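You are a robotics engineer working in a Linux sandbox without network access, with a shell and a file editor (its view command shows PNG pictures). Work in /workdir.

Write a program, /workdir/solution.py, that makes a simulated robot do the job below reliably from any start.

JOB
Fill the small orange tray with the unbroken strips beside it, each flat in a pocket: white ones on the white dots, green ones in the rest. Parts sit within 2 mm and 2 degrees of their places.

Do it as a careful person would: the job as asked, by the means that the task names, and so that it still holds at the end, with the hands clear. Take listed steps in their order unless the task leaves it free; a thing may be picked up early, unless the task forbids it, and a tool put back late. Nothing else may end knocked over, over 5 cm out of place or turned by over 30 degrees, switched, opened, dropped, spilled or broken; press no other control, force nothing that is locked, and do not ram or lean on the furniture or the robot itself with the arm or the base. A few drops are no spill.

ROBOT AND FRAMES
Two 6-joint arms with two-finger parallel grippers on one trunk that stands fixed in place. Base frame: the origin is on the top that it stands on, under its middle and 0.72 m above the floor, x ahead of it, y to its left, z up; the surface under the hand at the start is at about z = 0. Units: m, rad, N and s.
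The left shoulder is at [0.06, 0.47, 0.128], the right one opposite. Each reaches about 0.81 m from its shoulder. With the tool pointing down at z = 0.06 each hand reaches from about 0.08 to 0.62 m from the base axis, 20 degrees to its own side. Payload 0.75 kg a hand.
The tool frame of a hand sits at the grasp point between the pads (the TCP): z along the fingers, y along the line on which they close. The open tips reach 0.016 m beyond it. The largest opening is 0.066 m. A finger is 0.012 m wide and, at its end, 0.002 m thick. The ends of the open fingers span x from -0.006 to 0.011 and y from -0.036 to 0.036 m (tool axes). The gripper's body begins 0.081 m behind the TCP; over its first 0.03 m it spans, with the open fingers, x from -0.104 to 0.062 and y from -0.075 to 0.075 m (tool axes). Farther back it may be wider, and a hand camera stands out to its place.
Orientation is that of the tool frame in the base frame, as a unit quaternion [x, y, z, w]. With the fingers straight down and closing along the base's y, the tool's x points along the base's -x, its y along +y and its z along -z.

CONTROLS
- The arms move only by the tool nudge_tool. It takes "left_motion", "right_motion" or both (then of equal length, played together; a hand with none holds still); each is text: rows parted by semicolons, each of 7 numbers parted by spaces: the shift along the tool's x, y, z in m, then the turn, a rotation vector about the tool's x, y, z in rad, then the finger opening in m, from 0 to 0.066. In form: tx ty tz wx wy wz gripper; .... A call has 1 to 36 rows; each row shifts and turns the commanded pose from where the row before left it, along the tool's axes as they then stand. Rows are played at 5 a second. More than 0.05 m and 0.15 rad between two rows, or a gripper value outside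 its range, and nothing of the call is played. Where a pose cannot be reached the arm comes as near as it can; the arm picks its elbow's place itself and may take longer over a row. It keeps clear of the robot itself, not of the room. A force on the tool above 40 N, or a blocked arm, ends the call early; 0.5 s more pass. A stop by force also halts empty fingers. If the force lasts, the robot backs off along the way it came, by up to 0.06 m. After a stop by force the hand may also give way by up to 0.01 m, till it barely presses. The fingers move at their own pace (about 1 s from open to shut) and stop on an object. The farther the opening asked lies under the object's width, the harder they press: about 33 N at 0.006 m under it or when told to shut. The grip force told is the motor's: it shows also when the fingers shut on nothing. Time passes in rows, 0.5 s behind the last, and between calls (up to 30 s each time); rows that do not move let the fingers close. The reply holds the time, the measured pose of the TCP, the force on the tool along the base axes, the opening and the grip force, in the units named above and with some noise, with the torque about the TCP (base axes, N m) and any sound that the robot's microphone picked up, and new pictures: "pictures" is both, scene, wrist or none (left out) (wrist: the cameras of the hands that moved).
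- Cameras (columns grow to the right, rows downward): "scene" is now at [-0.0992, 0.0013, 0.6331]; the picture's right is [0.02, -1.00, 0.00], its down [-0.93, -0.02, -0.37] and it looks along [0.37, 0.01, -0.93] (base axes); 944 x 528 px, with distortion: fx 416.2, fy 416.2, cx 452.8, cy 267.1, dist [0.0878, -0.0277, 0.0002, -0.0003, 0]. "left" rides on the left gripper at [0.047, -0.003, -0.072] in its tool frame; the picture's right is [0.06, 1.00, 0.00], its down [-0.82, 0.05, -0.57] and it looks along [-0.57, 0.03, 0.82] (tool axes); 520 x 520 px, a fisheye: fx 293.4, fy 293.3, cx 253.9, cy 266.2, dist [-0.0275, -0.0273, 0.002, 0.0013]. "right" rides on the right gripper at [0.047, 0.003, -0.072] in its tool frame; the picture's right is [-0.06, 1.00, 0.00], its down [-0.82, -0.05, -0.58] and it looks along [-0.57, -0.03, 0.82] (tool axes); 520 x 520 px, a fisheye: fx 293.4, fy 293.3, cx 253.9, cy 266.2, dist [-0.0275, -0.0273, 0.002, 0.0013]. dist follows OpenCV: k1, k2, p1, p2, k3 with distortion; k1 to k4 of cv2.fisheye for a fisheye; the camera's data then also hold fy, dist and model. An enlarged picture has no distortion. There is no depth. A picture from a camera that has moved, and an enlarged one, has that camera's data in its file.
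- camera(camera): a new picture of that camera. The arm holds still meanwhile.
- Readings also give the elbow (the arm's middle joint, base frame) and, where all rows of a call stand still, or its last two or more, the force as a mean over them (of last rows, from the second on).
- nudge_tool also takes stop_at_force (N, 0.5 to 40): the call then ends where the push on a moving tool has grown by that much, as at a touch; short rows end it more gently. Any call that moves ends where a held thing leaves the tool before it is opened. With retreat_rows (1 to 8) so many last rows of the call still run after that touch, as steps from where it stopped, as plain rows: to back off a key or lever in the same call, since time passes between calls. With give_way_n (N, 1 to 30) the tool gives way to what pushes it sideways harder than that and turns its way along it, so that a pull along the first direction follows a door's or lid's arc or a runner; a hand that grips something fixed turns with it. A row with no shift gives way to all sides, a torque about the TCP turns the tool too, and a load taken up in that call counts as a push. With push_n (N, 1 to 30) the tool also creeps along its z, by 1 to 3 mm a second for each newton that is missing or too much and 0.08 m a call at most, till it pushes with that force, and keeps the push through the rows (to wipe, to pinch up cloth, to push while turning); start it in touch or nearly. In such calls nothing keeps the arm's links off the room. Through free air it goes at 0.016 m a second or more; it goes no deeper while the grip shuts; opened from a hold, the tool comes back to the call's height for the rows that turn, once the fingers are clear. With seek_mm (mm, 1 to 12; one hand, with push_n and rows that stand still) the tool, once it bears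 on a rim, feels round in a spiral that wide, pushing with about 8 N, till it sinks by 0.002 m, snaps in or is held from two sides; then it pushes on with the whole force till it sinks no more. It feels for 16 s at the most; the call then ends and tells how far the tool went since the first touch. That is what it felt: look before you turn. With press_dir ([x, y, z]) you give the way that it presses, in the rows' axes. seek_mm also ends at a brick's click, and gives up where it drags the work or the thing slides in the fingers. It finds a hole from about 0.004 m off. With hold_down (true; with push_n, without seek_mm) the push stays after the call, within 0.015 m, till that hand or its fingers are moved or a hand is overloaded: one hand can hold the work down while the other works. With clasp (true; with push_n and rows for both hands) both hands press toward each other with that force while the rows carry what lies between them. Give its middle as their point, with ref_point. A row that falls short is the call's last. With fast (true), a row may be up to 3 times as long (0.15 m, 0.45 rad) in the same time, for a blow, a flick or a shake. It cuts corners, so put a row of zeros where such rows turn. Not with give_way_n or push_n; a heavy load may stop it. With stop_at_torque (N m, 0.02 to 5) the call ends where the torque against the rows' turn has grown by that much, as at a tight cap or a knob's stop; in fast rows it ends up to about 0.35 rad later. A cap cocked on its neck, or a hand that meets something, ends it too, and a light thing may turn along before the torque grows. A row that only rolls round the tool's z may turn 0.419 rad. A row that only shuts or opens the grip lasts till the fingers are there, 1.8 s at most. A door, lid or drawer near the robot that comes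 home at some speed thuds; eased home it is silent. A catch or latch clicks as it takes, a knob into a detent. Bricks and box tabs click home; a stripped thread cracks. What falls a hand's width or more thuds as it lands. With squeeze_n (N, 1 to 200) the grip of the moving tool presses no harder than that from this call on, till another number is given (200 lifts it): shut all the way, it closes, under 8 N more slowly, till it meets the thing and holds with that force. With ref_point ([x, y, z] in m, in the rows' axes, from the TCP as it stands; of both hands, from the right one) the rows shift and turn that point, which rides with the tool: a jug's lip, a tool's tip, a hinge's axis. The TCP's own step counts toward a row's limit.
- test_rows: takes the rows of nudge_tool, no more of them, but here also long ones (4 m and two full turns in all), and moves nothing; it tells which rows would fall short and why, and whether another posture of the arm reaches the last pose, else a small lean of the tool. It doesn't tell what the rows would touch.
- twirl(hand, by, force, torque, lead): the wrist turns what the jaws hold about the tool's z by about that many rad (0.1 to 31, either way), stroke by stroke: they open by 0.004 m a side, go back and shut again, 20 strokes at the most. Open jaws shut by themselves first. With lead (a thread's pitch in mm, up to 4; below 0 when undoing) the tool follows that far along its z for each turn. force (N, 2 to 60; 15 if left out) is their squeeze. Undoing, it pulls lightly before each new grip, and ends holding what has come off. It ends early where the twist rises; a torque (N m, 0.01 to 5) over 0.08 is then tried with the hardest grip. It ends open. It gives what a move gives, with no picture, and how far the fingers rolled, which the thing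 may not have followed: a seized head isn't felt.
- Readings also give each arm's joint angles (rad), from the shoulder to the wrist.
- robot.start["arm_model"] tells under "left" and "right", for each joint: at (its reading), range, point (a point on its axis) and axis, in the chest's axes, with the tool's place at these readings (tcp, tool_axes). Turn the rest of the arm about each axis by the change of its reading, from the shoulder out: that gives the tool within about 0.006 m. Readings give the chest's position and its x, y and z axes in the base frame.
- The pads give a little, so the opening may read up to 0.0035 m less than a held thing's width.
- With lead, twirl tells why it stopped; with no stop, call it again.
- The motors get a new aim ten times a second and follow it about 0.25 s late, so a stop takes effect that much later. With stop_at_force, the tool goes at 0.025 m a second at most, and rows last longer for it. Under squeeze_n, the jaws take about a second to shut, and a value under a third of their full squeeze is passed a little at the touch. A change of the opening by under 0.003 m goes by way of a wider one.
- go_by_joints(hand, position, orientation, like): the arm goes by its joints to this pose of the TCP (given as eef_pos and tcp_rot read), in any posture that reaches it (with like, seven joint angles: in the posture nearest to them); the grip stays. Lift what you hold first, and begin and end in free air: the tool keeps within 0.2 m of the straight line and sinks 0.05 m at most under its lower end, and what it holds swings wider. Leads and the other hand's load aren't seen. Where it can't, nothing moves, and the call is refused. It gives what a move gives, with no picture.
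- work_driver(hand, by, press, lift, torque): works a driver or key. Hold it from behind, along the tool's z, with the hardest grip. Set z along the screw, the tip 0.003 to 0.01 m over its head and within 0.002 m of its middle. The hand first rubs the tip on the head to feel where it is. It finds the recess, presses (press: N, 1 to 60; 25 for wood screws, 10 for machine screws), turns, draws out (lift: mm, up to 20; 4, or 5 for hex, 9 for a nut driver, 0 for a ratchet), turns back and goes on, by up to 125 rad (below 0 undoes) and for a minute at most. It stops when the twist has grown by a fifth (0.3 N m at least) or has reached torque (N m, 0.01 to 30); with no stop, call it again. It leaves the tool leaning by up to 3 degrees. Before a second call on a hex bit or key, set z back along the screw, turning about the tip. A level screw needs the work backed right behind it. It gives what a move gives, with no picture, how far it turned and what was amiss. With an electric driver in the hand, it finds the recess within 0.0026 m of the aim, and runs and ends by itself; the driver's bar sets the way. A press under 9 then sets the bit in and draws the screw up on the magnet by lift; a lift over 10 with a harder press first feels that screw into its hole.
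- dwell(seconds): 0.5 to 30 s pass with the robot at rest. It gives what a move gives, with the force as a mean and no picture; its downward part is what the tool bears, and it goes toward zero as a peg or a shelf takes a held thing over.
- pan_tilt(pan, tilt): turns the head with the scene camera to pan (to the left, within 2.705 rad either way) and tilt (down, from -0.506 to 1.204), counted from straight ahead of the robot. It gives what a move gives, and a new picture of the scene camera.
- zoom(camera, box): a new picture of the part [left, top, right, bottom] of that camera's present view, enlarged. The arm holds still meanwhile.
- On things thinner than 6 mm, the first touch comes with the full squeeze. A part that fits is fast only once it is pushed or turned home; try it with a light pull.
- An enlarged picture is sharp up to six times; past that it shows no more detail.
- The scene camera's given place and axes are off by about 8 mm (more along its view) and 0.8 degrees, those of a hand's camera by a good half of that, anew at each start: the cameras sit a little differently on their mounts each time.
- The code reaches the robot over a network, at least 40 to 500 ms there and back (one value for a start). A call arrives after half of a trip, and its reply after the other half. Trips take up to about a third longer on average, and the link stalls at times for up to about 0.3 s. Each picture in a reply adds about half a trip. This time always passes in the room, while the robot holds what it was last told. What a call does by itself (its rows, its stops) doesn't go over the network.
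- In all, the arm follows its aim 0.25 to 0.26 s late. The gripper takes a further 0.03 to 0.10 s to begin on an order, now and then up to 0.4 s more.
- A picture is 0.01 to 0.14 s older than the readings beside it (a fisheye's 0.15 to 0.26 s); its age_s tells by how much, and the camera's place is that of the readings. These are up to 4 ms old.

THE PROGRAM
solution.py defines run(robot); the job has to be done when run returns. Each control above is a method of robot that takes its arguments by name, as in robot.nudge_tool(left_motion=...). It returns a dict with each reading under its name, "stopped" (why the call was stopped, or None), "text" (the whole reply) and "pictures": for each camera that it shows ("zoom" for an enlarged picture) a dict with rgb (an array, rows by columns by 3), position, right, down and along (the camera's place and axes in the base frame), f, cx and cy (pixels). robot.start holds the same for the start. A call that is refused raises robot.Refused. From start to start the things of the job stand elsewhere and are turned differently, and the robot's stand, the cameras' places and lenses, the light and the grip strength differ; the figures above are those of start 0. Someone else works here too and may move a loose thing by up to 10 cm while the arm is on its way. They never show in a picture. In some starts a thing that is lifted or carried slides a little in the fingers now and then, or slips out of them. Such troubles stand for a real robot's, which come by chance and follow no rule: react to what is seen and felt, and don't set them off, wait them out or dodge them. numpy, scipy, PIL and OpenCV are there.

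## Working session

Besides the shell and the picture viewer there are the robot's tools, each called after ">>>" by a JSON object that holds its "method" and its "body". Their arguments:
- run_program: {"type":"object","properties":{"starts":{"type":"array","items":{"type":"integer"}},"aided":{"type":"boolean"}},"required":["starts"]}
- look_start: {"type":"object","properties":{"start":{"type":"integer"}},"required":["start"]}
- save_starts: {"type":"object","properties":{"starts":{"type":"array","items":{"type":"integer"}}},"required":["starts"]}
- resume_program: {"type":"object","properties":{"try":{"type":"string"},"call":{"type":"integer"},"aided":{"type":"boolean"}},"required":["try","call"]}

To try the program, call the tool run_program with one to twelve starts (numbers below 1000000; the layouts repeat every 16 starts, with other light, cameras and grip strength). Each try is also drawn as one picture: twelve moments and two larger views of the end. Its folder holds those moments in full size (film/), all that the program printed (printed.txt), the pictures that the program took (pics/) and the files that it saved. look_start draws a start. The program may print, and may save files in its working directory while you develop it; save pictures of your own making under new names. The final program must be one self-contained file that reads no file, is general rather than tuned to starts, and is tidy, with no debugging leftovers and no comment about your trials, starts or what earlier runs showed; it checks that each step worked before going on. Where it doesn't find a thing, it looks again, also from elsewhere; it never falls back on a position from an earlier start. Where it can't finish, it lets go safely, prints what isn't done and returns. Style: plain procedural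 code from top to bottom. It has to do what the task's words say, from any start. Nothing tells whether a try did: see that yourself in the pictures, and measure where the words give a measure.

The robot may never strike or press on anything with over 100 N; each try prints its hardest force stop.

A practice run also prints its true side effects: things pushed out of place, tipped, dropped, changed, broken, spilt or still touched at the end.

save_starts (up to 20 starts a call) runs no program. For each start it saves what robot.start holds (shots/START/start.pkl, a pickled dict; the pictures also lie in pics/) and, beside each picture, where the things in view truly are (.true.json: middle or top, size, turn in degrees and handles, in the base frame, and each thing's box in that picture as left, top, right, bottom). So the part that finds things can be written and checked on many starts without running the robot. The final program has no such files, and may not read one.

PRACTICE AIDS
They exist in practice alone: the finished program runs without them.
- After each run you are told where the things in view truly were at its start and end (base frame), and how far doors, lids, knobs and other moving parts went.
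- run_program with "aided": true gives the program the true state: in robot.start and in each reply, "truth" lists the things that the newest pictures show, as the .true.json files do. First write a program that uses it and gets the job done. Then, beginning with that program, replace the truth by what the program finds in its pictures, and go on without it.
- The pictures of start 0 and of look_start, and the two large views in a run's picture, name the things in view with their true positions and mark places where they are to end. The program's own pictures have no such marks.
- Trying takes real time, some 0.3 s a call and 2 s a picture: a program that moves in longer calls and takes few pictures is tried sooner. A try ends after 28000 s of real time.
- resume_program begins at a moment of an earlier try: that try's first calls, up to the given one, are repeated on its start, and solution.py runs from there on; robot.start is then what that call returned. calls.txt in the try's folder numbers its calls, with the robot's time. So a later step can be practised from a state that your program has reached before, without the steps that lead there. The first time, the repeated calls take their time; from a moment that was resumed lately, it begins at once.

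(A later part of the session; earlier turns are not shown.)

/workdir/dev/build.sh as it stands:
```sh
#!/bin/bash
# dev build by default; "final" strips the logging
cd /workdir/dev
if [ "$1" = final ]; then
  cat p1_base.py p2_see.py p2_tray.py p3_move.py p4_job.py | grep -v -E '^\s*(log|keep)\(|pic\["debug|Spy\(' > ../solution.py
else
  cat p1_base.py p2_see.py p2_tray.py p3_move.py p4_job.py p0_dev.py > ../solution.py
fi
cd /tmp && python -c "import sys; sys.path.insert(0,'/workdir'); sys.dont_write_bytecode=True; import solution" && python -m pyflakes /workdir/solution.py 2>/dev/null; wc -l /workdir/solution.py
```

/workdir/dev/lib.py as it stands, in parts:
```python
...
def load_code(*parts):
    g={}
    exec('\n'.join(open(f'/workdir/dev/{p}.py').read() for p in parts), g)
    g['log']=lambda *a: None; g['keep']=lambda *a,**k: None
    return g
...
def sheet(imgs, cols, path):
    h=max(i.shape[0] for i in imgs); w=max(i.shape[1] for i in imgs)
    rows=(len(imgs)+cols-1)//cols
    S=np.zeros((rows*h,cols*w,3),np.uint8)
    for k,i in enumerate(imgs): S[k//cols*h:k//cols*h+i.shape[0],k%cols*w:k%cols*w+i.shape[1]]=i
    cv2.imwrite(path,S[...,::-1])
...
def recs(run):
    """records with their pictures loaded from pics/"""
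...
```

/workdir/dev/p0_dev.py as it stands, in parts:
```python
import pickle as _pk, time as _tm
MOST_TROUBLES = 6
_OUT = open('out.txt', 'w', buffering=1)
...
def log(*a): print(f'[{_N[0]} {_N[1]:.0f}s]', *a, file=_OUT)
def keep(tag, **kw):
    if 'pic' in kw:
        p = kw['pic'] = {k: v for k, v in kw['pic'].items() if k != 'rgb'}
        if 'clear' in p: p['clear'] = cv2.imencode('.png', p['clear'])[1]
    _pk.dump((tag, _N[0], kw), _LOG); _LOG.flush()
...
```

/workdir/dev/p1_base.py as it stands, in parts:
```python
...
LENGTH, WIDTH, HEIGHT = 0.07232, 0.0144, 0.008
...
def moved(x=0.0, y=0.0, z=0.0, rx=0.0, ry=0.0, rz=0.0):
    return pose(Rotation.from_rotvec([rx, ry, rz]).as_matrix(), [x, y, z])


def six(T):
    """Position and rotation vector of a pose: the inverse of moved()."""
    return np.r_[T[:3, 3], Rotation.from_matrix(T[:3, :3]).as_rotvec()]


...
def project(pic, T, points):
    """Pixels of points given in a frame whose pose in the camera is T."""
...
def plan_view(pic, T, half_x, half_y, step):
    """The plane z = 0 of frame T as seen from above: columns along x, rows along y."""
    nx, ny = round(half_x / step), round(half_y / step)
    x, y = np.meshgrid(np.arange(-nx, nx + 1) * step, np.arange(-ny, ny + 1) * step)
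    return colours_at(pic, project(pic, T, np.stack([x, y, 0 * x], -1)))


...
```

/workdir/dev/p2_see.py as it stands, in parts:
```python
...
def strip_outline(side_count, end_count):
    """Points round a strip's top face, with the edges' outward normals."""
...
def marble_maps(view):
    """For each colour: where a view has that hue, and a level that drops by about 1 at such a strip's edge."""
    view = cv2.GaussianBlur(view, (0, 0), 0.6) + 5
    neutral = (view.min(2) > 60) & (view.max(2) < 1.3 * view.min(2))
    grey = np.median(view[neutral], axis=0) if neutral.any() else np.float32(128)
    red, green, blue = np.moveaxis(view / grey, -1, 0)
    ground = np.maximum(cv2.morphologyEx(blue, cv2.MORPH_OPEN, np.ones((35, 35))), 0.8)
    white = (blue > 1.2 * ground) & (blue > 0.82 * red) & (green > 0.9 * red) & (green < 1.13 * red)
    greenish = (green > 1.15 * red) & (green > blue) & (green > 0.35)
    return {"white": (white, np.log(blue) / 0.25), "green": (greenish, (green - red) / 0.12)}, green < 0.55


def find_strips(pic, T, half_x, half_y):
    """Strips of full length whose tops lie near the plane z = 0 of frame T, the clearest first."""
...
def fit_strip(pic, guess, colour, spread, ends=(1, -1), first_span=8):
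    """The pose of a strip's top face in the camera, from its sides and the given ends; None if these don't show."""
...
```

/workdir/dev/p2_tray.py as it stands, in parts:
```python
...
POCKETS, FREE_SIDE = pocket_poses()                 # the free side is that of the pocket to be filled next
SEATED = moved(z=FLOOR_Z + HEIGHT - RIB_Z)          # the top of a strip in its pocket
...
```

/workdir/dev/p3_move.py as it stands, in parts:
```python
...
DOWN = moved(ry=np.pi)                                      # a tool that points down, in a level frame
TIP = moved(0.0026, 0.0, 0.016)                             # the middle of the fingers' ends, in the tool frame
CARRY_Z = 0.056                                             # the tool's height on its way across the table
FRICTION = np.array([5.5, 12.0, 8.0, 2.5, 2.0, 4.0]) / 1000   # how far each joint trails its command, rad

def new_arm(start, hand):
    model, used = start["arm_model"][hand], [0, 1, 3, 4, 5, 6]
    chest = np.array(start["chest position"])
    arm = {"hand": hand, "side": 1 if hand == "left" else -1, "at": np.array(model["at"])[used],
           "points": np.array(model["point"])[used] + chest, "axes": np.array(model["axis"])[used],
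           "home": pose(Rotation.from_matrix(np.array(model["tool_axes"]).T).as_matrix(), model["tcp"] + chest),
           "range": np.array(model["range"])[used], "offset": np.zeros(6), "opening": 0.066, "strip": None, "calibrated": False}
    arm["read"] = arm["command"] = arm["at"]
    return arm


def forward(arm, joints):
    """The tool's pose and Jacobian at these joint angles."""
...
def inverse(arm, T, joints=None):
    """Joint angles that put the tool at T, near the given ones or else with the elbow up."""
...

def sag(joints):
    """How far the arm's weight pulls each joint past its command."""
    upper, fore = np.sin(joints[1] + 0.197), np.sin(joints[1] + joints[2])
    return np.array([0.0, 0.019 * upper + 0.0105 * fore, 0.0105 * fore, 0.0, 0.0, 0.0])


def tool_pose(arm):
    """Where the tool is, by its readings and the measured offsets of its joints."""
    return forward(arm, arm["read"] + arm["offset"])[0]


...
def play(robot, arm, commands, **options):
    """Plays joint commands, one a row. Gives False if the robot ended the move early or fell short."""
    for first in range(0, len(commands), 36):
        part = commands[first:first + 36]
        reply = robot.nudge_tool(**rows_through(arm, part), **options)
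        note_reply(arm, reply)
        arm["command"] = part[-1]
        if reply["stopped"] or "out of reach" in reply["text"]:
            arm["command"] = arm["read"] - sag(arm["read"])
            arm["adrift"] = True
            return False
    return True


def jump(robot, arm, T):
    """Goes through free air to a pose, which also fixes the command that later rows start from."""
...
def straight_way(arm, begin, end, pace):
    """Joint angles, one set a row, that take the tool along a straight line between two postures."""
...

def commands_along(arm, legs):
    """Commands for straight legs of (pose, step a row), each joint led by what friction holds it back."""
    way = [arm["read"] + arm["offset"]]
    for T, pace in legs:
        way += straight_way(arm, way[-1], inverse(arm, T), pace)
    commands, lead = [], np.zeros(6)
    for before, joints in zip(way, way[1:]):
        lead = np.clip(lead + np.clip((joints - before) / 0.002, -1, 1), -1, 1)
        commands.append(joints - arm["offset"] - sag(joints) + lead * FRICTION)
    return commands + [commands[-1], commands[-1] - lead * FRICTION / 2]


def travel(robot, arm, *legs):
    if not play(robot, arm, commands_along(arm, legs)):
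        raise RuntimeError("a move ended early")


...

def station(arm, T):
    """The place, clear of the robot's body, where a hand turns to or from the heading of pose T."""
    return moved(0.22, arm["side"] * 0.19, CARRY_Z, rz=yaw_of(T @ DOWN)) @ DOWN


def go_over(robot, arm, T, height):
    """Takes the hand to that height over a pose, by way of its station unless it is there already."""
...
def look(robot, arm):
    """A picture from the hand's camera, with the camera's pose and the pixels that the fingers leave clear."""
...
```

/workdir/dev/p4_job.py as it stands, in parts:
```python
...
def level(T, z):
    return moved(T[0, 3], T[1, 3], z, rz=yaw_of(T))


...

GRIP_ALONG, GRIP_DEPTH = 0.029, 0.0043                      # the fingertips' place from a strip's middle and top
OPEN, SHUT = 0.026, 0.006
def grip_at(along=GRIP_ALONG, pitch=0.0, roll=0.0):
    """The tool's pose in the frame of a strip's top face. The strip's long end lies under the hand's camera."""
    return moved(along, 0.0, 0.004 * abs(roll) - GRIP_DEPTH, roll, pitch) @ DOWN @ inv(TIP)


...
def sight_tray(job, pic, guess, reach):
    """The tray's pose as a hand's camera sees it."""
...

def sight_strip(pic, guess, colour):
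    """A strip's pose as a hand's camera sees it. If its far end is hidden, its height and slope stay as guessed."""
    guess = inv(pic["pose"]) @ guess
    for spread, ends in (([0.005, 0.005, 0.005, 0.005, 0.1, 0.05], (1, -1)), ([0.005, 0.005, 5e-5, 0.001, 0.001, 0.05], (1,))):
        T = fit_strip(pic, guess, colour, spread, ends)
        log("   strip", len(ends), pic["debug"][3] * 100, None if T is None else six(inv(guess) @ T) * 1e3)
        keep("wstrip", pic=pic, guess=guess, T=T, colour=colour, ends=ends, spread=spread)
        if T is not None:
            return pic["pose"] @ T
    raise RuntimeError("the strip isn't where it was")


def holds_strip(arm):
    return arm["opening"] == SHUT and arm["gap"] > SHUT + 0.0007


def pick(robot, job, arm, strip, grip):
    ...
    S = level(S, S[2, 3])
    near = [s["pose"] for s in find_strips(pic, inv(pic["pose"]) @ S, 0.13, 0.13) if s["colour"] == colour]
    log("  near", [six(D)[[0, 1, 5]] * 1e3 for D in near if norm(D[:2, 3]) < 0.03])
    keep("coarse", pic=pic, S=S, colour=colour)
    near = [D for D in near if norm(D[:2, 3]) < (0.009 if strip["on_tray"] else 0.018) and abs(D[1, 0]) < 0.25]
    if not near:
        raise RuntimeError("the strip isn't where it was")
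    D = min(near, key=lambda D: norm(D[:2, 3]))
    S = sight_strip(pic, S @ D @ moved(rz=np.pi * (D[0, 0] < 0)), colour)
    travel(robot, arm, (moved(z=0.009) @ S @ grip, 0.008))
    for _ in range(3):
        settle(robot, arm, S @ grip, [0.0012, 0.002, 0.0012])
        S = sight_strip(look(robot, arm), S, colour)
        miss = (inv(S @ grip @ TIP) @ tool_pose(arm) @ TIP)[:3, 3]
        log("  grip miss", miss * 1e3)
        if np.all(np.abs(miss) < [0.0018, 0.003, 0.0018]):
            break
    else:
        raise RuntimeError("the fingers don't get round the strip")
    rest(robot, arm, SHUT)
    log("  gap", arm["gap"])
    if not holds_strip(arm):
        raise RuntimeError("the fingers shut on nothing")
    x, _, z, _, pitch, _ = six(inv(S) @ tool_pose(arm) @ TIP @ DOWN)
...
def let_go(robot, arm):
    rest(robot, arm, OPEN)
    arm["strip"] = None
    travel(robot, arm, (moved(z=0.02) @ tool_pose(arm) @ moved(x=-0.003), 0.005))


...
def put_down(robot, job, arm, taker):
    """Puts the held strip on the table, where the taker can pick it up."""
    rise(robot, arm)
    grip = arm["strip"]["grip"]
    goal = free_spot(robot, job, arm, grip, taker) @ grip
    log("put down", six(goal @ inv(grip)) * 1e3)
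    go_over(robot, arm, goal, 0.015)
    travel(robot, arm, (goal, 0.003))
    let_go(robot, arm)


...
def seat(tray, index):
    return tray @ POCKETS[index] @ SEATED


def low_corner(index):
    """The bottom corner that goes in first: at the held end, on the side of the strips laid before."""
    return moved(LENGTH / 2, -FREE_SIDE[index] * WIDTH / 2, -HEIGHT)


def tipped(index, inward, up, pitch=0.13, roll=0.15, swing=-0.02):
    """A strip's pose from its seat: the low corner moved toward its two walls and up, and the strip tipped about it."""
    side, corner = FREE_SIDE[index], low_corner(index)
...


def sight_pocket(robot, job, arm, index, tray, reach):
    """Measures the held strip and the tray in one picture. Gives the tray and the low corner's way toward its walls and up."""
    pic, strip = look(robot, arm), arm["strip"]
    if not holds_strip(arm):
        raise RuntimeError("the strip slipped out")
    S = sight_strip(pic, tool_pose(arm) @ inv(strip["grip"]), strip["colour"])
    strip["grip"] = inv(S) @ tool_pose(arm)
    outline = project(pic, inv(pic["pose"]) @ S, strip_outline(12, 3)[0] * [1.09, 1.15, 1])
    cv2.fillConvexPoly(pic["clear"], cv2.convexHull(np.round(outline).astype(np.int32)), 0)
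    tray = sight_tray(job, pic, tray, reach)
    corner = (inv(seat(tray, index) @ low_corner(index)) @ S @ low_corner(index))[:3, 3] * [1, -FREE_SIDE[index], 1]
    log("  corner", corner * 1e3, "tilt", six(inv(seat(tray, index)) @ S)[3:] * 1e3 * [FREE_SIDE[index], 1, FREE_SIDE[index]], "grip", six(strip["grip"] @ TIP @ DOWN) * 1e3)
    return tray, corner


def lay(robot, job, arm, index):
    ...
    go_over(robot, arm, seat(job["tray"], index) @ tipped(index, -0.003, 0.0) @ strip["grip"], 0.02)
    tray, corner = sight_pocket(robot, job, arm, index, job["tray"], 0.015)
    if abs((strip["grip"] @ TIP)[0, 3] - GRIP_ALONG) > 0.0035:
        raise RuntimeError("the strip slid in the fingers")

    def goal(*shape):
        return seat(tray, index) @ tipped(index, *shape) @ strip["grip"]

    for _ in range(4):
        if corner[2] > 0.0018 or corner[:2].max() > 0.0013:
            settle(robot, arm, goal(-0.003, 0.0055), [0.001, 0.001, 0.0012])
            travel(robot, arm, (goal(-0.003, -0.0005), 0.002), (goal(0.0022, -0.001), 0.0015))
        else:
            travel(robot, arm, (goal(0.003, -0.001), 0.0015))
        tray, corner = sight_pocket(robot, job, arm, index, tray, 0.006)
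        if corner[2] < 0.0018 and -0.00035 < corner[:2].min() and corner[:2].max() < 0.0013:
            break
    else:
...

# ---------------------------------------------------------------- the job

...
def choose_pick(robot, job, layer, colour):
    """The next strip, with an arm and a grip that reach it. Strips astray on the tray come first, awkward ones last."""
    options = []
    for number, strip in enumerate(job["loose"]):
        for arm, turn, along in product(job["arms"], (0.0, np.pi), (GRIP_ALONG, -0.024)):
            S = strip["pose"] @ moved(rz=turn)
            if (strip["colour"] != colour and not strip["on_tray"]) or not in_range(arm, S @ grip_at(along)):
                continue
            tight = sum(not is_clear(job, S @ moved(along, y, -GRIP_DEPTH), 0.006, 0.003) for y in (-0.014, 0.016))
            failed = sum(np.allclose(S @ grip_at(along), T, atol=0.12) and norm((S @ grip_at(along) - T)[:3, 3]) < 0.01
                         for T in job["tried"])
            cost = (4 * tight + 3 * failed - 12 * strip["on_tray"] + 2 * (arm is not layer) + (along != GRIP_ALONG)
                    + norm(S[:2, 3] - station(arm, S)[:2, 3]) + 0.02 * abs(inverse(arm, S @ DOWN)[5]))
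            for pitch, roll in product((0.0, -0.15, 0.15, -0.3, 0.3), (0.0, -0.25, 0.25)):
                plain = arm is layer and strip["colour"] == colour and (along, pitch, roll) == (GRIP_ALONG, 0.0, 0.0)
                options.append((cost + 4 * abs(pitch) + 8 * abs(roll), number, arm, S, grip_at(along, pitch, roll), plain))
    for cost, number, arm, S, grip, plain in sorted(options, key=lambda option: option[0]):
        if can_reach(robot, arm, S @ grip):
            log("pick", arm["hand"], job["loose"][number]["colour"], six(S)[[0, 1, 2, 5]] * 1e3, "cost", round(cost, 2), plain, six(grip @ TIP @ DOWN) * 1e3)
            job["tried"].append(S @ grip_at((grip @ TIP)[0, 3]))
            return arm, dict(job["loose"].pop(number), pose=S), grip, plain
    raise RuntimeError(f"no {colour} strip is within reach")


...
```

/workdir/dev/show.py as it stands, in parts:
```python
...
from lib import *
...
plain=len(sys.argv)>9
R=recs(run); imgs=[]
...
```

```bash
cd /workdir/dev && grep -E "^\[(12[7-9]|13[0-6]|22[1-9]|23[0-9]) " ../runs/014_start8/out.txt | grep -v "strip 2" | cut -c1-120; echo; grep -E "^\[(169|17[0-9]|18[0-8]|20[8-9]|21[0-9]) " ../runs/014_start5/out.txt | grep -v "strip 2"| cut -c1-120; python show.py 014_start8 229,235,130,27 170 130 350 290 4 2 plain
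```

```text
[127 244s]    tray 354 (358, 354, 358, 354) [-0.1  0.6 -0.2  1.2  3.8  0.7]
[127 244s]   corner [-4.  -1.6 17.6] tilt [147.8 128.  -29. ] grip [28.5 -0.2 -4.9 -0.3 16.9 -3.8]
[128 246s]    settle [ 0.  -0.7  1. ]
[130 250s]    tray 343 (347, 343, 347, 343) [ 0.4  0.5  0.  -0.4  0.8 -0.6]
[130 250s]   corner [ 0.  -1.8 -0. ] tilt [161.1 137.8 -37. ] grip [28.5 -0.1 -5.  -0.5 11.4 -4.2]
[132 252s]    tray 343 (346, 343, 346, 343) [-0.4  2.2 -0.2  3.5 -1.3 -2.5]
[132 252s]   corner [ 0.3 -1.7  0.9] tilt [161.5 129.2 -36.4] grip [28.5 -0.1 -5.  -0.3 16.1 -3.2]
[134 255s]    tray 339 (342, 339, 342, 339) [-0.1  0.1  0.2 -3.3  0.4 -0.3]
[134 255s]   corner [ 0.3 -0.7  0.8] tilt [161.1 139.4 -36.7] grip [28.5 -0.1 -4.9 -0.4 10.4 -2.9]
[136 258s]    tray 337 (339, 337, 339, 337) [-0.   0.1  0.  -0.4 -0.4 -1. ]
[136 258s]   corner [ 0.4 -0.4  0.9] tilt [161.7 133.4 -30.7] grip [28.5 -0.1 -5.  -0.8 12.6 -2. ]
[136 258s] TROUBLE the strip's corner doesn't find the pocket
[221 427s]    tray 363 (364, 363, 364, 363) [ 0.1  0.7 -0.1  2.7  3.9  0.4]
[221 427s]   corner [-5.6 -3.4 15.1] tilt [151.6 127.2 -30.8] grip [31.5 -0.1 -5.5  0.6 14.5 -1.4]
[222 429s]    settle [ 0.1 -1.9  2.3]
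[223 430s]    settle [-0.4  0.6  2. ]
[224 431s]    settle [ 0.6 -2.4 -0. ]
[225 432s]    settle [ 0.7 -2.1 -1.2]
[226 434s]    settle [ 0.6 -3.3 -1.3]
[227 435s]    settle [ 0.9 -0.5  0.6]
[229 439s]    tray 350 (353, 350, 353, 350) [ 0.3  0.6  0.1  0.1 -1.1 -1.6]
[229 439s]   corner [-1.6 -1.9  0.2] tilt [157.  140.  -34.4] grip [31.4 -0.1 -5.2  0.7  4.5 -1.2]
[231 442s]    tray 347 (350, 347, 350, 347) [ 0.2  1.2 -0.1  0.5  2.  -2.6]
[231 442s]   corner [-1.5 -1.8  0.6] tilt [162.7 128.  -35.6] grip [31.4 -0.1 -5.3  0.7  6.1 -1.7]
[233 445s]    tray 348 (356, 348, 356, 348) [ 0.   0.2  0.  -0.6 -1.7  0.9]
[233 445s]   corner [-1.6 -1.9  0.3] tilt [162.1 134.8 -34.9] grip [31.4 -0.1 -5.3  0.6  2.7 -2. ]
[235 448s]    tray 342 (350, 342, 350, 342) [ 0.4  1.4 -0.2  0.1  0.5 -2.7]
[235 448s]   corner [-1.5 -1.8  0.8] tilt [164.6 127.8 -39.8] grip [31.4 -0.1 -5.3  1.1  5.5 -2.1]
[235 448s] TROUBLE the strip's corner doesn't find the pocket

[169 316s]    tray 362 (363, 362, 363, 362) [ 0.4  0.4  0.   7.6 -1.7  1.5]
[169 316s]   corner [-3.5 -2.6 16.1] tilt [146.7 119.8 -42.2] grip [ 30.1  -0.   -4.1  -0.   12.2 -11.2]
[170 318s]    settle [ 0.  -0.4  3.7]
[171 319s]    settle [-0.2 -0.5  3.3]
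[172 321s]    settle [-0.7  0.2  3. ]
[173 322s]    settle [-0.8  0.3  2.5]
[174 323s]    settle [-0.7  0.2  0.3]
[176 327s]    tray 323 (325, 323, 325, 323) [ 0.   0.8  0.1  0.2 -0.7 -0.1]
[176 327s]   corner [-0.2 -1.8 -0.3] tilt [157.5 125.5 -26.6] grip [30.  -0.1 -4.1 -0.3 16.6 -9.2]
[178 330s]    tray 316 (320, 316, 320, 316) [ 0.2  1.  -0.   1.5 -0.  -2.6]
[178 330s]   corner [-0.2 -1.8 -0.2] tilt [160.  137.1 -35.4] grip [29.9 -0.1 -4.  -0.9 12.8 -8.4]
[180 332s]    tray 311 (318, 311, 318, 311) [ 0.3  1.8 -0.2 -0.8  1.7 -0.7]
[180 332s]   corner [ 0.2 -0.7 -0. ] tilt [150.9 128.9 -27. ] grip [29.9 -0.1 -4.  -1.2 11.4 -7.2]
[182 335s]    tray 313 (317, 313, 317, 313) [ 0.2  0.6  0.1  0.   0.1 -2.8]
[182 335s]   corner [ 0.2 -0.3  0.2] tilt [154.8 127.4 -32.4] grip [30.  -0.1 -4.1 -1.3 13.8 -6.8]
[184 339s]    tray 259 (261, 259, 261, 259) [ 0.   0.8 -0.1 -0.4  6.8 -3.9]
[184 339s]   corner [ 0.1 -0.5 -0.9] tilt [-0.1 48.5  2.4] grip [ 29.7  -0.1  -3.8  -1.3 -48.6  -1.8]
[184 339s]   before release [ 0.1 -0.5 -0.9]
[188 344s]    tray 348 (350, 348, 350, 348) [ 0.1  0.8 -0.1 -0.2  4.5 -3.4]
[188 344s]   laid 0 green [ 0.5 -0.4  0.5  0.7 38.2 -2.6]
[188 344s] TROUBLE the strip doesn't lie flat in its pocket
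[208 388s]    tray 375 (377, 375, 377, 375) [ 1.1 -0.5 -0.1  9.8 -0.3 10.3]
[208 388s]   corner [-3.6  0.1 20. ] tilt [145.   86.2 -29.4] grip [31.1 -0.1 -1.9  0.3 62.4 -6.5]
[209 390s]    settle [-0.6 -0.9  1.2]
[210 391s]    settle [ 0.2 -1.2  1.7]
[211 392s]    settle [-0.1 -0.5  1.9]
[212 393s]    settle [-0.1 -0.   0.3]
[214 397s]    tray 329 (332, 329, 332, 329) [-0.1 -0.1  0.2 -2.2 -1.8 -0.1]
[214 397s]   corner [ 0.1 -1.5 -0.9] tilt [150.5 133.6 -34.1] grip [31.  -0.1 -1.5  0.2 57.2 -6.5]
[216 400s]    tray 320 (321, 320, 321, 320) [ 0.6  0.8  0.1 -0.  -0.9 -1.8]
[216 400s]   corner [ 0.1 -0.2 -1.2] tilt [149.6 133.5 -29.9] grip [30.9 -0.  -1.5 -0.1 53.  -5.1]
[218 404s]    tray 267 (271, 267, 271, 267) [-0.3  1.2 -0.2  1.3  6.3 -4.7]
[218 404s]   corner [ 0.  -0.6 -1.6] tilt [ 3.3 67.3  2.7] grip [ 30.7  -0.   -1.4   0.3 -29.2  -0.9]
[218 404s]   before release [ 0.  -0.6 -1.6]
```

View /workdir/dev/v.png

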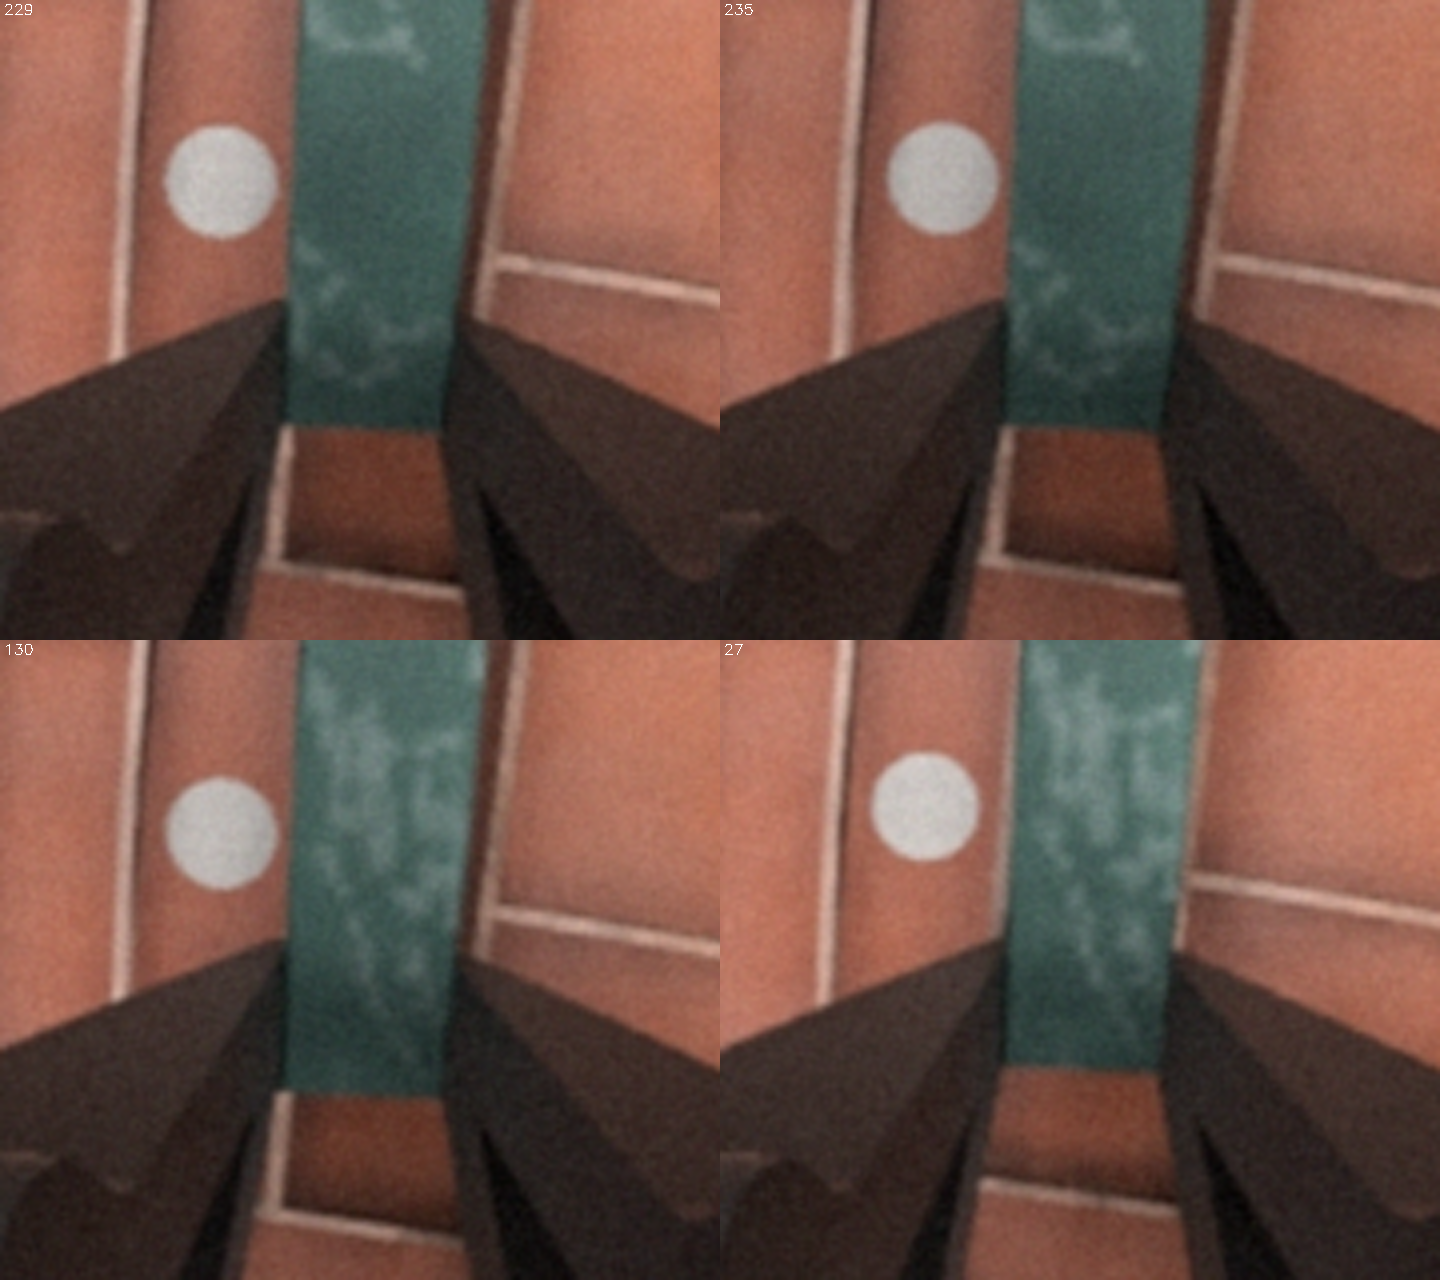

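```bash
cd /workdir/dev && python - <<'E'
s=open('p3_move.py').read()
a=s.index("def commands_along"); b=s.index("def station")
s=s[:a]+'''def travel(robot, arm, *legs, touching=False):
    """Goes along straight legs of (pose, step a row), each joint led by what its friction holds it back.

    In free air, what the joints miss at the end corrects the next move."""
    way = [arm["read"] + arm["offset"]]
    for T, pace in legs:
        way += straight_way(arm, way[-1], inverse(arm, T), pace)
    commands, lead = [], np.zeros(6)
    for before, joints in zip(way, way[1:]):
        lead = np.clip(lead + (joints - before) / 0.002, -1, 1)
        commands.append(holding_command(arm, joints - arm["offset"]) + lead * arm["friction"])
    if not play(robot, arm, commands + [commands[-1], commands[-1] - lead * arm["friction"] / 2]):
        raise RuntimeError("a move ended early")
    keep("travel", hand=arm["hand"], way=np.array(way) - arm["offset"], commands=commands, read=arm["read"], lead=lead, touching=touching, bias=arm["bias"], friction=arm["friction"])
    if not touching:
        miss = np.clip(way[-1] - arm["offset"] - arm["read"], -0.01, 0.01) * LEARNING * (np.abs(lead) > 0.9)
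        arm["bias"] = np.clip(arm["bias"] + miss, -0.03, 0.03)
        arm["friction"] = np.clip(arm["friction"] + 0.4 * lead * miss, 0.5 * FRICTION, 1.6 * FRICTION)


def settle(robot, arm, goal, tolerance):
    """Goes to a pose and corrects until the fingertips read within the tolerances along the tool's axes."""
    for _ in range(6):
        travel(robot, arm, (goal, 0.004))
        miss = (inv(goal @ TIP) @ tool_pose(arm) @ TIP)[:3, 3]
        log("   settle", miss * 1e3)
        if np.all(np.abs(miss) < tolerance):
            return


def rest(robot, arm, opening):
    """Takes the push off the joints, then moves the fingers."""
    play(robot, arm, [holding_command(arm, arm["read"])])
    arm["opening"] = opening
    play(robot, arm, [arm["command"]])


def rise(robot, arm):
    """Goes straight up to the carrying height. After a move that ended early, it also fixes the command anew."""
    height = CARRY_Z - tool_pose(arm)[2, 3]
    if height > 0.012:
        travel(robot, arm, (moved(z=height) @ tool_pose(arm), 0.01), touching=arm["adrift"])
    if arm["adrift"]:
        jump(robot, arm, moved(z=0.01) @ forward(arm, arm["read"])[0])


'''+s[b:]
a=s.index("def sag("); b=s.index("def tool_pose")
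s=s[:a]+'''def holding_command(arm, joints):
    """The command that holds the arm at these joint readings against its weight."""
    upper, fore = np.sin(joints[1] + 0.197), np.sin(joints[1] + joints[2])
    return joints + arm["bias"] - [0.0, 0.019 * upper + 0.0105 * fore, 0.0105 * fore, 0.0, 0.0, 0.0]


'''+s[b:]
s=s.replace('arm["command"] = arm["read"] - sag(arm["read"])','arm["command"] = holding_command(arm, arm["read"])')
s=s.replace('"offset": np.zeros(6), "opening"','"offset": np.zeros(6), "bias": np.zeros(6), "friction": FRICTION,\n           "opening"')
s=s.replace("\n\n\ndef new_arm","\nLEARNING = np.array([0.5, 0.5, 0.5, 0.2, 0.15, 0.3])         # the share of a joint's miss that corrects its next command\n\n\ndef new_arm")
open('p3_move.py','w').write(s)

s=open('p4_job.py').read()
s=s.replace("0.029, 0.0043 ","0.029, 0.0033 ").replace("0.004 * abs(roll) - GRIP_DEPTH","-GRIP_DEPTH")
a=s.index("def sight_strip"); b=s.index("def holds_strip")
s=s[:a]+'''def sight_strip(pic, guess, colour, slope=0.001):
    """A strip's pose as a hand's camera sees it. If its far end is hidden, its height stays as guessed."""
    guess = inv(pic["pose"]) @ guess
    log("   free pitch", (lambda T: None if T is None else six(inv(guess) @ T)[[2, 4]] * 1e3)(fit_strip(pic, guess, colour, [0.005, 0.005, 0.005, 0.001, 0.1, 0.05])))
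    for spread, ends in (([0.005, 0.005, 0.005, 0.001, slope, 0.05], (1, -1)), ([0.005, 0.005, 2e-5, 0.001, 0.001, 0.05], (1,))):
        T = fit_strip(pic, guess, colour, spread, ends)
        log("   strip", len(ends), pic["debug"][3] * 100, None if T is None else six(inv(guess) @ T) * 1e3)
        keep("wstrip", pic=pic, guess=guess, T=T, colour=colour, ends=ends, spread=spread)
        if T is not None:
            return pic["pose"] @ T
    raise RuntimeError("the strip isn't where it was")


'''+s[b:]
s=s.replace('''    S = sight_strip(pic, S @ D @ moved(rz=np.pi * (D[0, 0] < 0)), colour)
''','''    S = sight_strip(pic, S @ D @ moved(rz=np.pi * (D[0, 0] < 0)), colour, 0.02 if strip["on_tray"] else 0.001)
''')
s=s.replace("settle(robot, arm, S @ grip, [0.0012, 0.002, 0.0012])","settle(robot, arm, S @ grip, [0.0012, 0.002, 0.0008])").replace("[0.0018, 0.003, 0.0018]","[0.0018, 0.003, 0.0011]").replace("    for _ in range(3):\n        settle","    for _ in range(4):\n        settle")
s=s.replace("    travel(robot, arm, (goal, 0.003))\n","    travel(robot, arm, (goal, 0.003), touching=True)\n")
s=s.replace('''plain = arm is layer and strip["colour"] == colour and (along''','''plain = arm is layer and not strip["on_tray"] and (along''')
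a=s.index("def sight_pocket"); b=s.index("# ---------------------------------------------------------------- the job")
s=s[:a]+'''def sight_pocket(robot, job, arm, index, reach=0.008):
    """Measures the held strip and the tray in one picture.

    Gives how far the low corner is toward its two walls and above the floor, and the far end toward the side wall."""
    pic, strip = look(robot, arm), arm["strip"]
    if not holds_strip(arm):
        raise RuntimeError("the strip slipped out")
    S = sight_strip(pic, tool_pose(arm) @ inv(strip["grip"]), strip["colour"])
    strip["grip"] = inv(S) @ tool_pose(arm)
    outline = project(pic, inv(pic["pose"]) @ S, strip_outline(12, 3)[0] * [1.03, 1.15, 1])
    cv2.fillConvexPoly(pic["clear"], cv2.convexHull(np.round(outline).astype(np.int32)), 0)
    arm["tray"] = sight_tray(job, pic, arm["tray"], reach)
    x, y, z, _, _, yaw = six(inv(seat(arm["tray"], index) @ low_corner(index)) @ S @ low_corner(index))
    log("  corner", np.array([x, -FREE_SIDE[index] * y, z, FREE_SIDE[index] * (yaw * LENGTH - y)]) * 1e3, "tilt", six(inv(seat(arm["tray"], index)) @ S)[3:] * 1e3 * [FREE_SIDE[index], 1, FREE_SIDE[index]], "grip", six(strip["grip"] @ TIP @ DOWN) * 1e3)
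    return x, -FREE_SIDE[index] * y, z, FREE_SIDE[index] * (yaw * LENGTH - y)


def insert(robot, job, arm, index, press):
    """Slides the strip's low corner into the pocket's corner, then lowers the rest along the side wall.

    The hand aims past the walls throughout, so a strip that has missed them shows by standing out."""
    def goal(*shape):
        return seat(arm["tray"], index) @ tipped(index, *shape) @ arm["strip"]["grip"]

    settle(robot, arm, goal(-0.003, 0.0055), [0.0012, 0.0012, 0.0015])
    legs = [(goal(-0.003, -press), 0.002), (goal(0.0025, -press), 0.0015)]
    for push in (0.0035, 0.0045, 0.0):
        travel(robot, arm, *legs, touching=True)
        x, y, z, _ = sight_pocket(robot, job, arm, index)
        if z > 0.002 or max(x, y) > 0.0013 or min(x, y) > -0.00035:
            break
        legs = [(goal(push, -0.0005), 0.0015)]
    if z < 0.002 and -0.00035 < min(x, y) and max(x, y) < 0.0013:
        shapes = [(0.09, 0.15, -0.02), (0.05, 0.15, -0.02), (0.02, 0.15, -0.02), (-0.01, 0.15, -0.02), (-0.03, 0.15, -0.01),
                  (-0.03, 0.15, 0.01), (-0.03, 0.15, 0.025), (-0.03, 0.1, 0.025), (-0.02, 0.05, 0.025), (-0.01, 0.0, 0.025)]
        travel(robot, arm, *[(goal(0.002, -press, *shape), 0.003) for shape in shapes], touching=True)
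        x, y, z, far = sight_pocket(robot, job, arm, index)
        if z < 0.002 and -0.0005 < min(x, y, far) and max(x, y, far) < 0.0012:
            return True
    log("  AGAIN")
    travel(robot, arm, (goal(0.0, 0.01), 0.003))
    return False


def lay(robot, job, arm, index):
    """Lays the held strip in a pocket and checks that it lies flat."""
    strip, arm["tray"] = arm["strip"], job["tray"]
    go_over(robot, arm, seat(job["tray"], index) @ tipped(index, -0.003, 0.0) @ strip["grip"], 0.02)
    sight_pocket(robot, job, arm, index, 0.015)
    if abs((strip["grip"] @ TIP)[0, 3] - GRIP_ALONG) > 0.0035:
        raise RuntimeError("the strip slid in the fingers")
    if not any(insert(robot, job, arm, index, press) for press in (0.0015, 0.0025, 0.0035, 0.0035)):
        raise RuntimeError("the strip doesn't go into its pocket")
    let_go(robot, arm)
    pic = look(robot, arm)
    tray = sight_tray(job, pic, arm["tray"], 0.008)
    job["tray"] = level(tray, 0.0)
    off = inv(seat(tray, index)) @ sight_strip(pic, seat(tray, index), strip["colour"])
    log("  laid", index, strip["colour"], six(off)[[0, 1, 2, 5]] * 1e3 * [1, -FREE_SIDE[index], 1, FREE_SIDE[index]])
    if np.any(np.abs(six(off)) > [0.0013, 0.0011, 0.0013, 0.05, 0.025, 0.025]):
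        raise RuntimeError("the strip doesn't lie flat in its pocket")
    job["laid"][index] = {"colour": strip["colour"], "pose": POCKETS[index] @ SEATED @ level(off, 0.0)}


'''+s[b:]
open('p4_job.py','w').write(s)
E
grep -n "sag(\|commands_along" p*.py; ./build.sh
python - <<'E'
import sys; sys.path.insert(0,'/workdir/dev')
from lib import *
globals().update(load_code('p1_base','p2_see','p2_tray'))
R=recs('014_start5')
d=[d for t,n,d in R if n==70 and t=='coarse'][0]; pic=d['pic']
T=inv(pic['pose'])@d['S']
v=plan_view(pic,T,.13,.13,.001); maps,dark=marble_maps(v)
print([(s['colour'],six(s['pose'])*1e3,s['score']) for s in find_strips(pic,T,.13,.13)])
m=np.dstack([maps['white'][0],maps['green'][0],dark]).astype(np.uint8)*255
sheet([pic['rgb'],cv2.resize(v.astype(np.uint8),None,fx=2,fy=2),cv2.resize(m,None,fx=2,fy=2)],3,'/workdir/dev/v.png')
E
```

```text
1014 /workdir/solution.py
[]
```

View /workdir/dev/v.png

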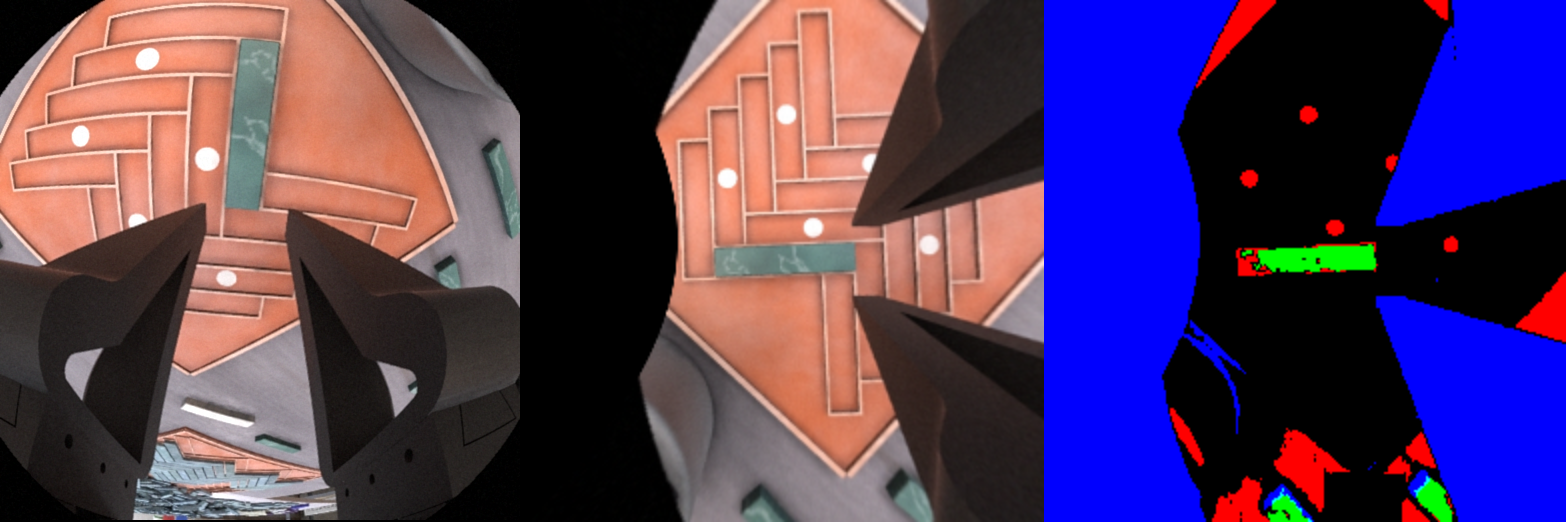

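```bash
cd /workdir/dev && python - <<'E'
s=open('p2_see.py').read()
s=s.replace("neutral = (view.min(2) > 60) &","neutral = (view.min(2) > 0.7 * np.percentile(view[..., 1], 85)) &")
s=s.replace("(green < 1.13 * red)","(green < 1.1 * red)").replace("(green > 1.15 * red) & (green > blue)","(green > 1.1 * red) & (green > blue)")
open('p2_see.py','w').write(s)
E
cat > t_coarse.py <<'E'
from lib import *
globals().update(load_code('p1_base','p2_see','p2_tray'))
for run in sys.argv[1:]:
    out=[]
    for t,n,d in recs(run):
        if t!='coarse': continue
        pic=d['pic']; T=inv(pic['pose'])@d['S']
        f=[s for s in find_strips(pic,T,.13,.13) if norm(s['pose'][:2,3])<.02]
        out.append(f"{n}{d['colour'][0]}:"+','.join(f"{s['colour'][0]}{s['score']:.2f}" for s in f))
    print(run,*out)
E
python t_coarse.py 014_start5 014_start8 014_start12 & python t_scene.py | cut -c1-150; wait
```

```text
014_start5 14g:g1.00 43g:g1.00 70g:g1.00 77g:g1.00 98g:g1.00 128g:g1.00 158g:g1.00 196g:g1.00
014_start8 14g:g1.00 41g:g1.00 69g:g1.00 95g:g1.00 116g:g1.00 155g:g1.00 186g:g1.00 209g:g1.00
014_start12 14g:g1.00 41g:g1.00 70w:w1.00 117w:w1.00 145g:g0.97 193g:g1.00 219g:g1.00 247w:w1.00 300g:g1.00 328g:g1.00
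5 1.8s 15 [98.1 99.3 99.7] miss [] 0
8 2.2s 15 [100. 100. 100.] miss [] 0
12 1.5s 15 [ 74.5 100.  100. ] miss [] 0
0 1.5s 15 [94.2 94.6 96.9] miss [] 0
1 1.4s 15 [63.6 74.  76.3] miss [] 0
2 1.5s 15 [75.  79.9 80.1] miss [] 0
3 1.5s 15 [92.  93.6 95.9] miss [] 0
4 1.6s 15 [84.2 88.9 89.2] miss [] 0
5 1.4s 15 [82.  90.4 93.1] miss [] 0
6 1.3s 15 [78.6 92.8 94.6] miss [] 0
7 1.6s 15 [92.  95.8 96.9] miss [] 0
8 1.5s 15 [97.  97.4 97.8] miss [] 0
9 1.1s 15 [79.2 93.  93.8] miss [] 0
10 1.0s 15 [91.8 93.7 94.8] miss [] 0
11 0.9s 15 [91.2 92.4 95.8] miss [] 0
12 0.8s 15 [75.3 92.6 94.1] miss [] 0
13 0.9s 15 [96.9 97.3 97.6] miss [] 0
14 0.8s 15 [90.3 93.1 93.8] miss [] 0
15 1.2s 15 [97.3 97.8 98.1] miss [] 0
16 0.9s 15 [87.  89.3 92.6] miss [] 0
17 0.8s 15 [80.  83.9 85.3] miss [] 0
18 0.8s 15 [79.2 82.4 94.1] miss [] 0
19 0.9s 15 [88.4 88.7 89.5] miss [] 0
20 0.9s 15 [89.9 93.1 96.2] miss [] 0
21 0.8s 15 [80.9 91.3 93.4] miss [] 0
22 1.0s 15 [89.2 92.2 94.6] miss [] 0
23 0.9s 15 [96.3 98.  99.3] miss [] 0
24 0.8s 15 [84.4 86.  86. ] miss [] 0
25 1.2s 15 [74.  87.8 89. ] miss [] 0
26 1.3s 15 [93.  94.5 96.6] miss [] 0
27 1.3s 15 [91.6 93.2 96. ] miss [] 0
28 1.2s 15 [73.6 97.8 97.9] miss [] 0
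29 1.2s 15 [91.7 93.4 93.5] miss [] 0
30 1.1s 15 [93.3 98.4 98.6] miss [] 0
31 1.2s 15 [90.  91.7 93.4] miss [] 0
32 1.4s 15 [88.9 89.  94.2] miss [] 0
33 1.4s 15 [90.2 90.3 91.8] miss [] 0
34 1.3s 15 [75.9 79.2 91.6] miss [] 0
35 1.4s 15 [94.8 95.3 96. ] miss [] 0
```

```bash
cd /workdir/dev && sed -i 's/MOST_TROUBLES = 6/MOST_TROUBLES = 7/' p0_dev.py && ./build.sh
```

```text
1014 /workdir/solution.py
```

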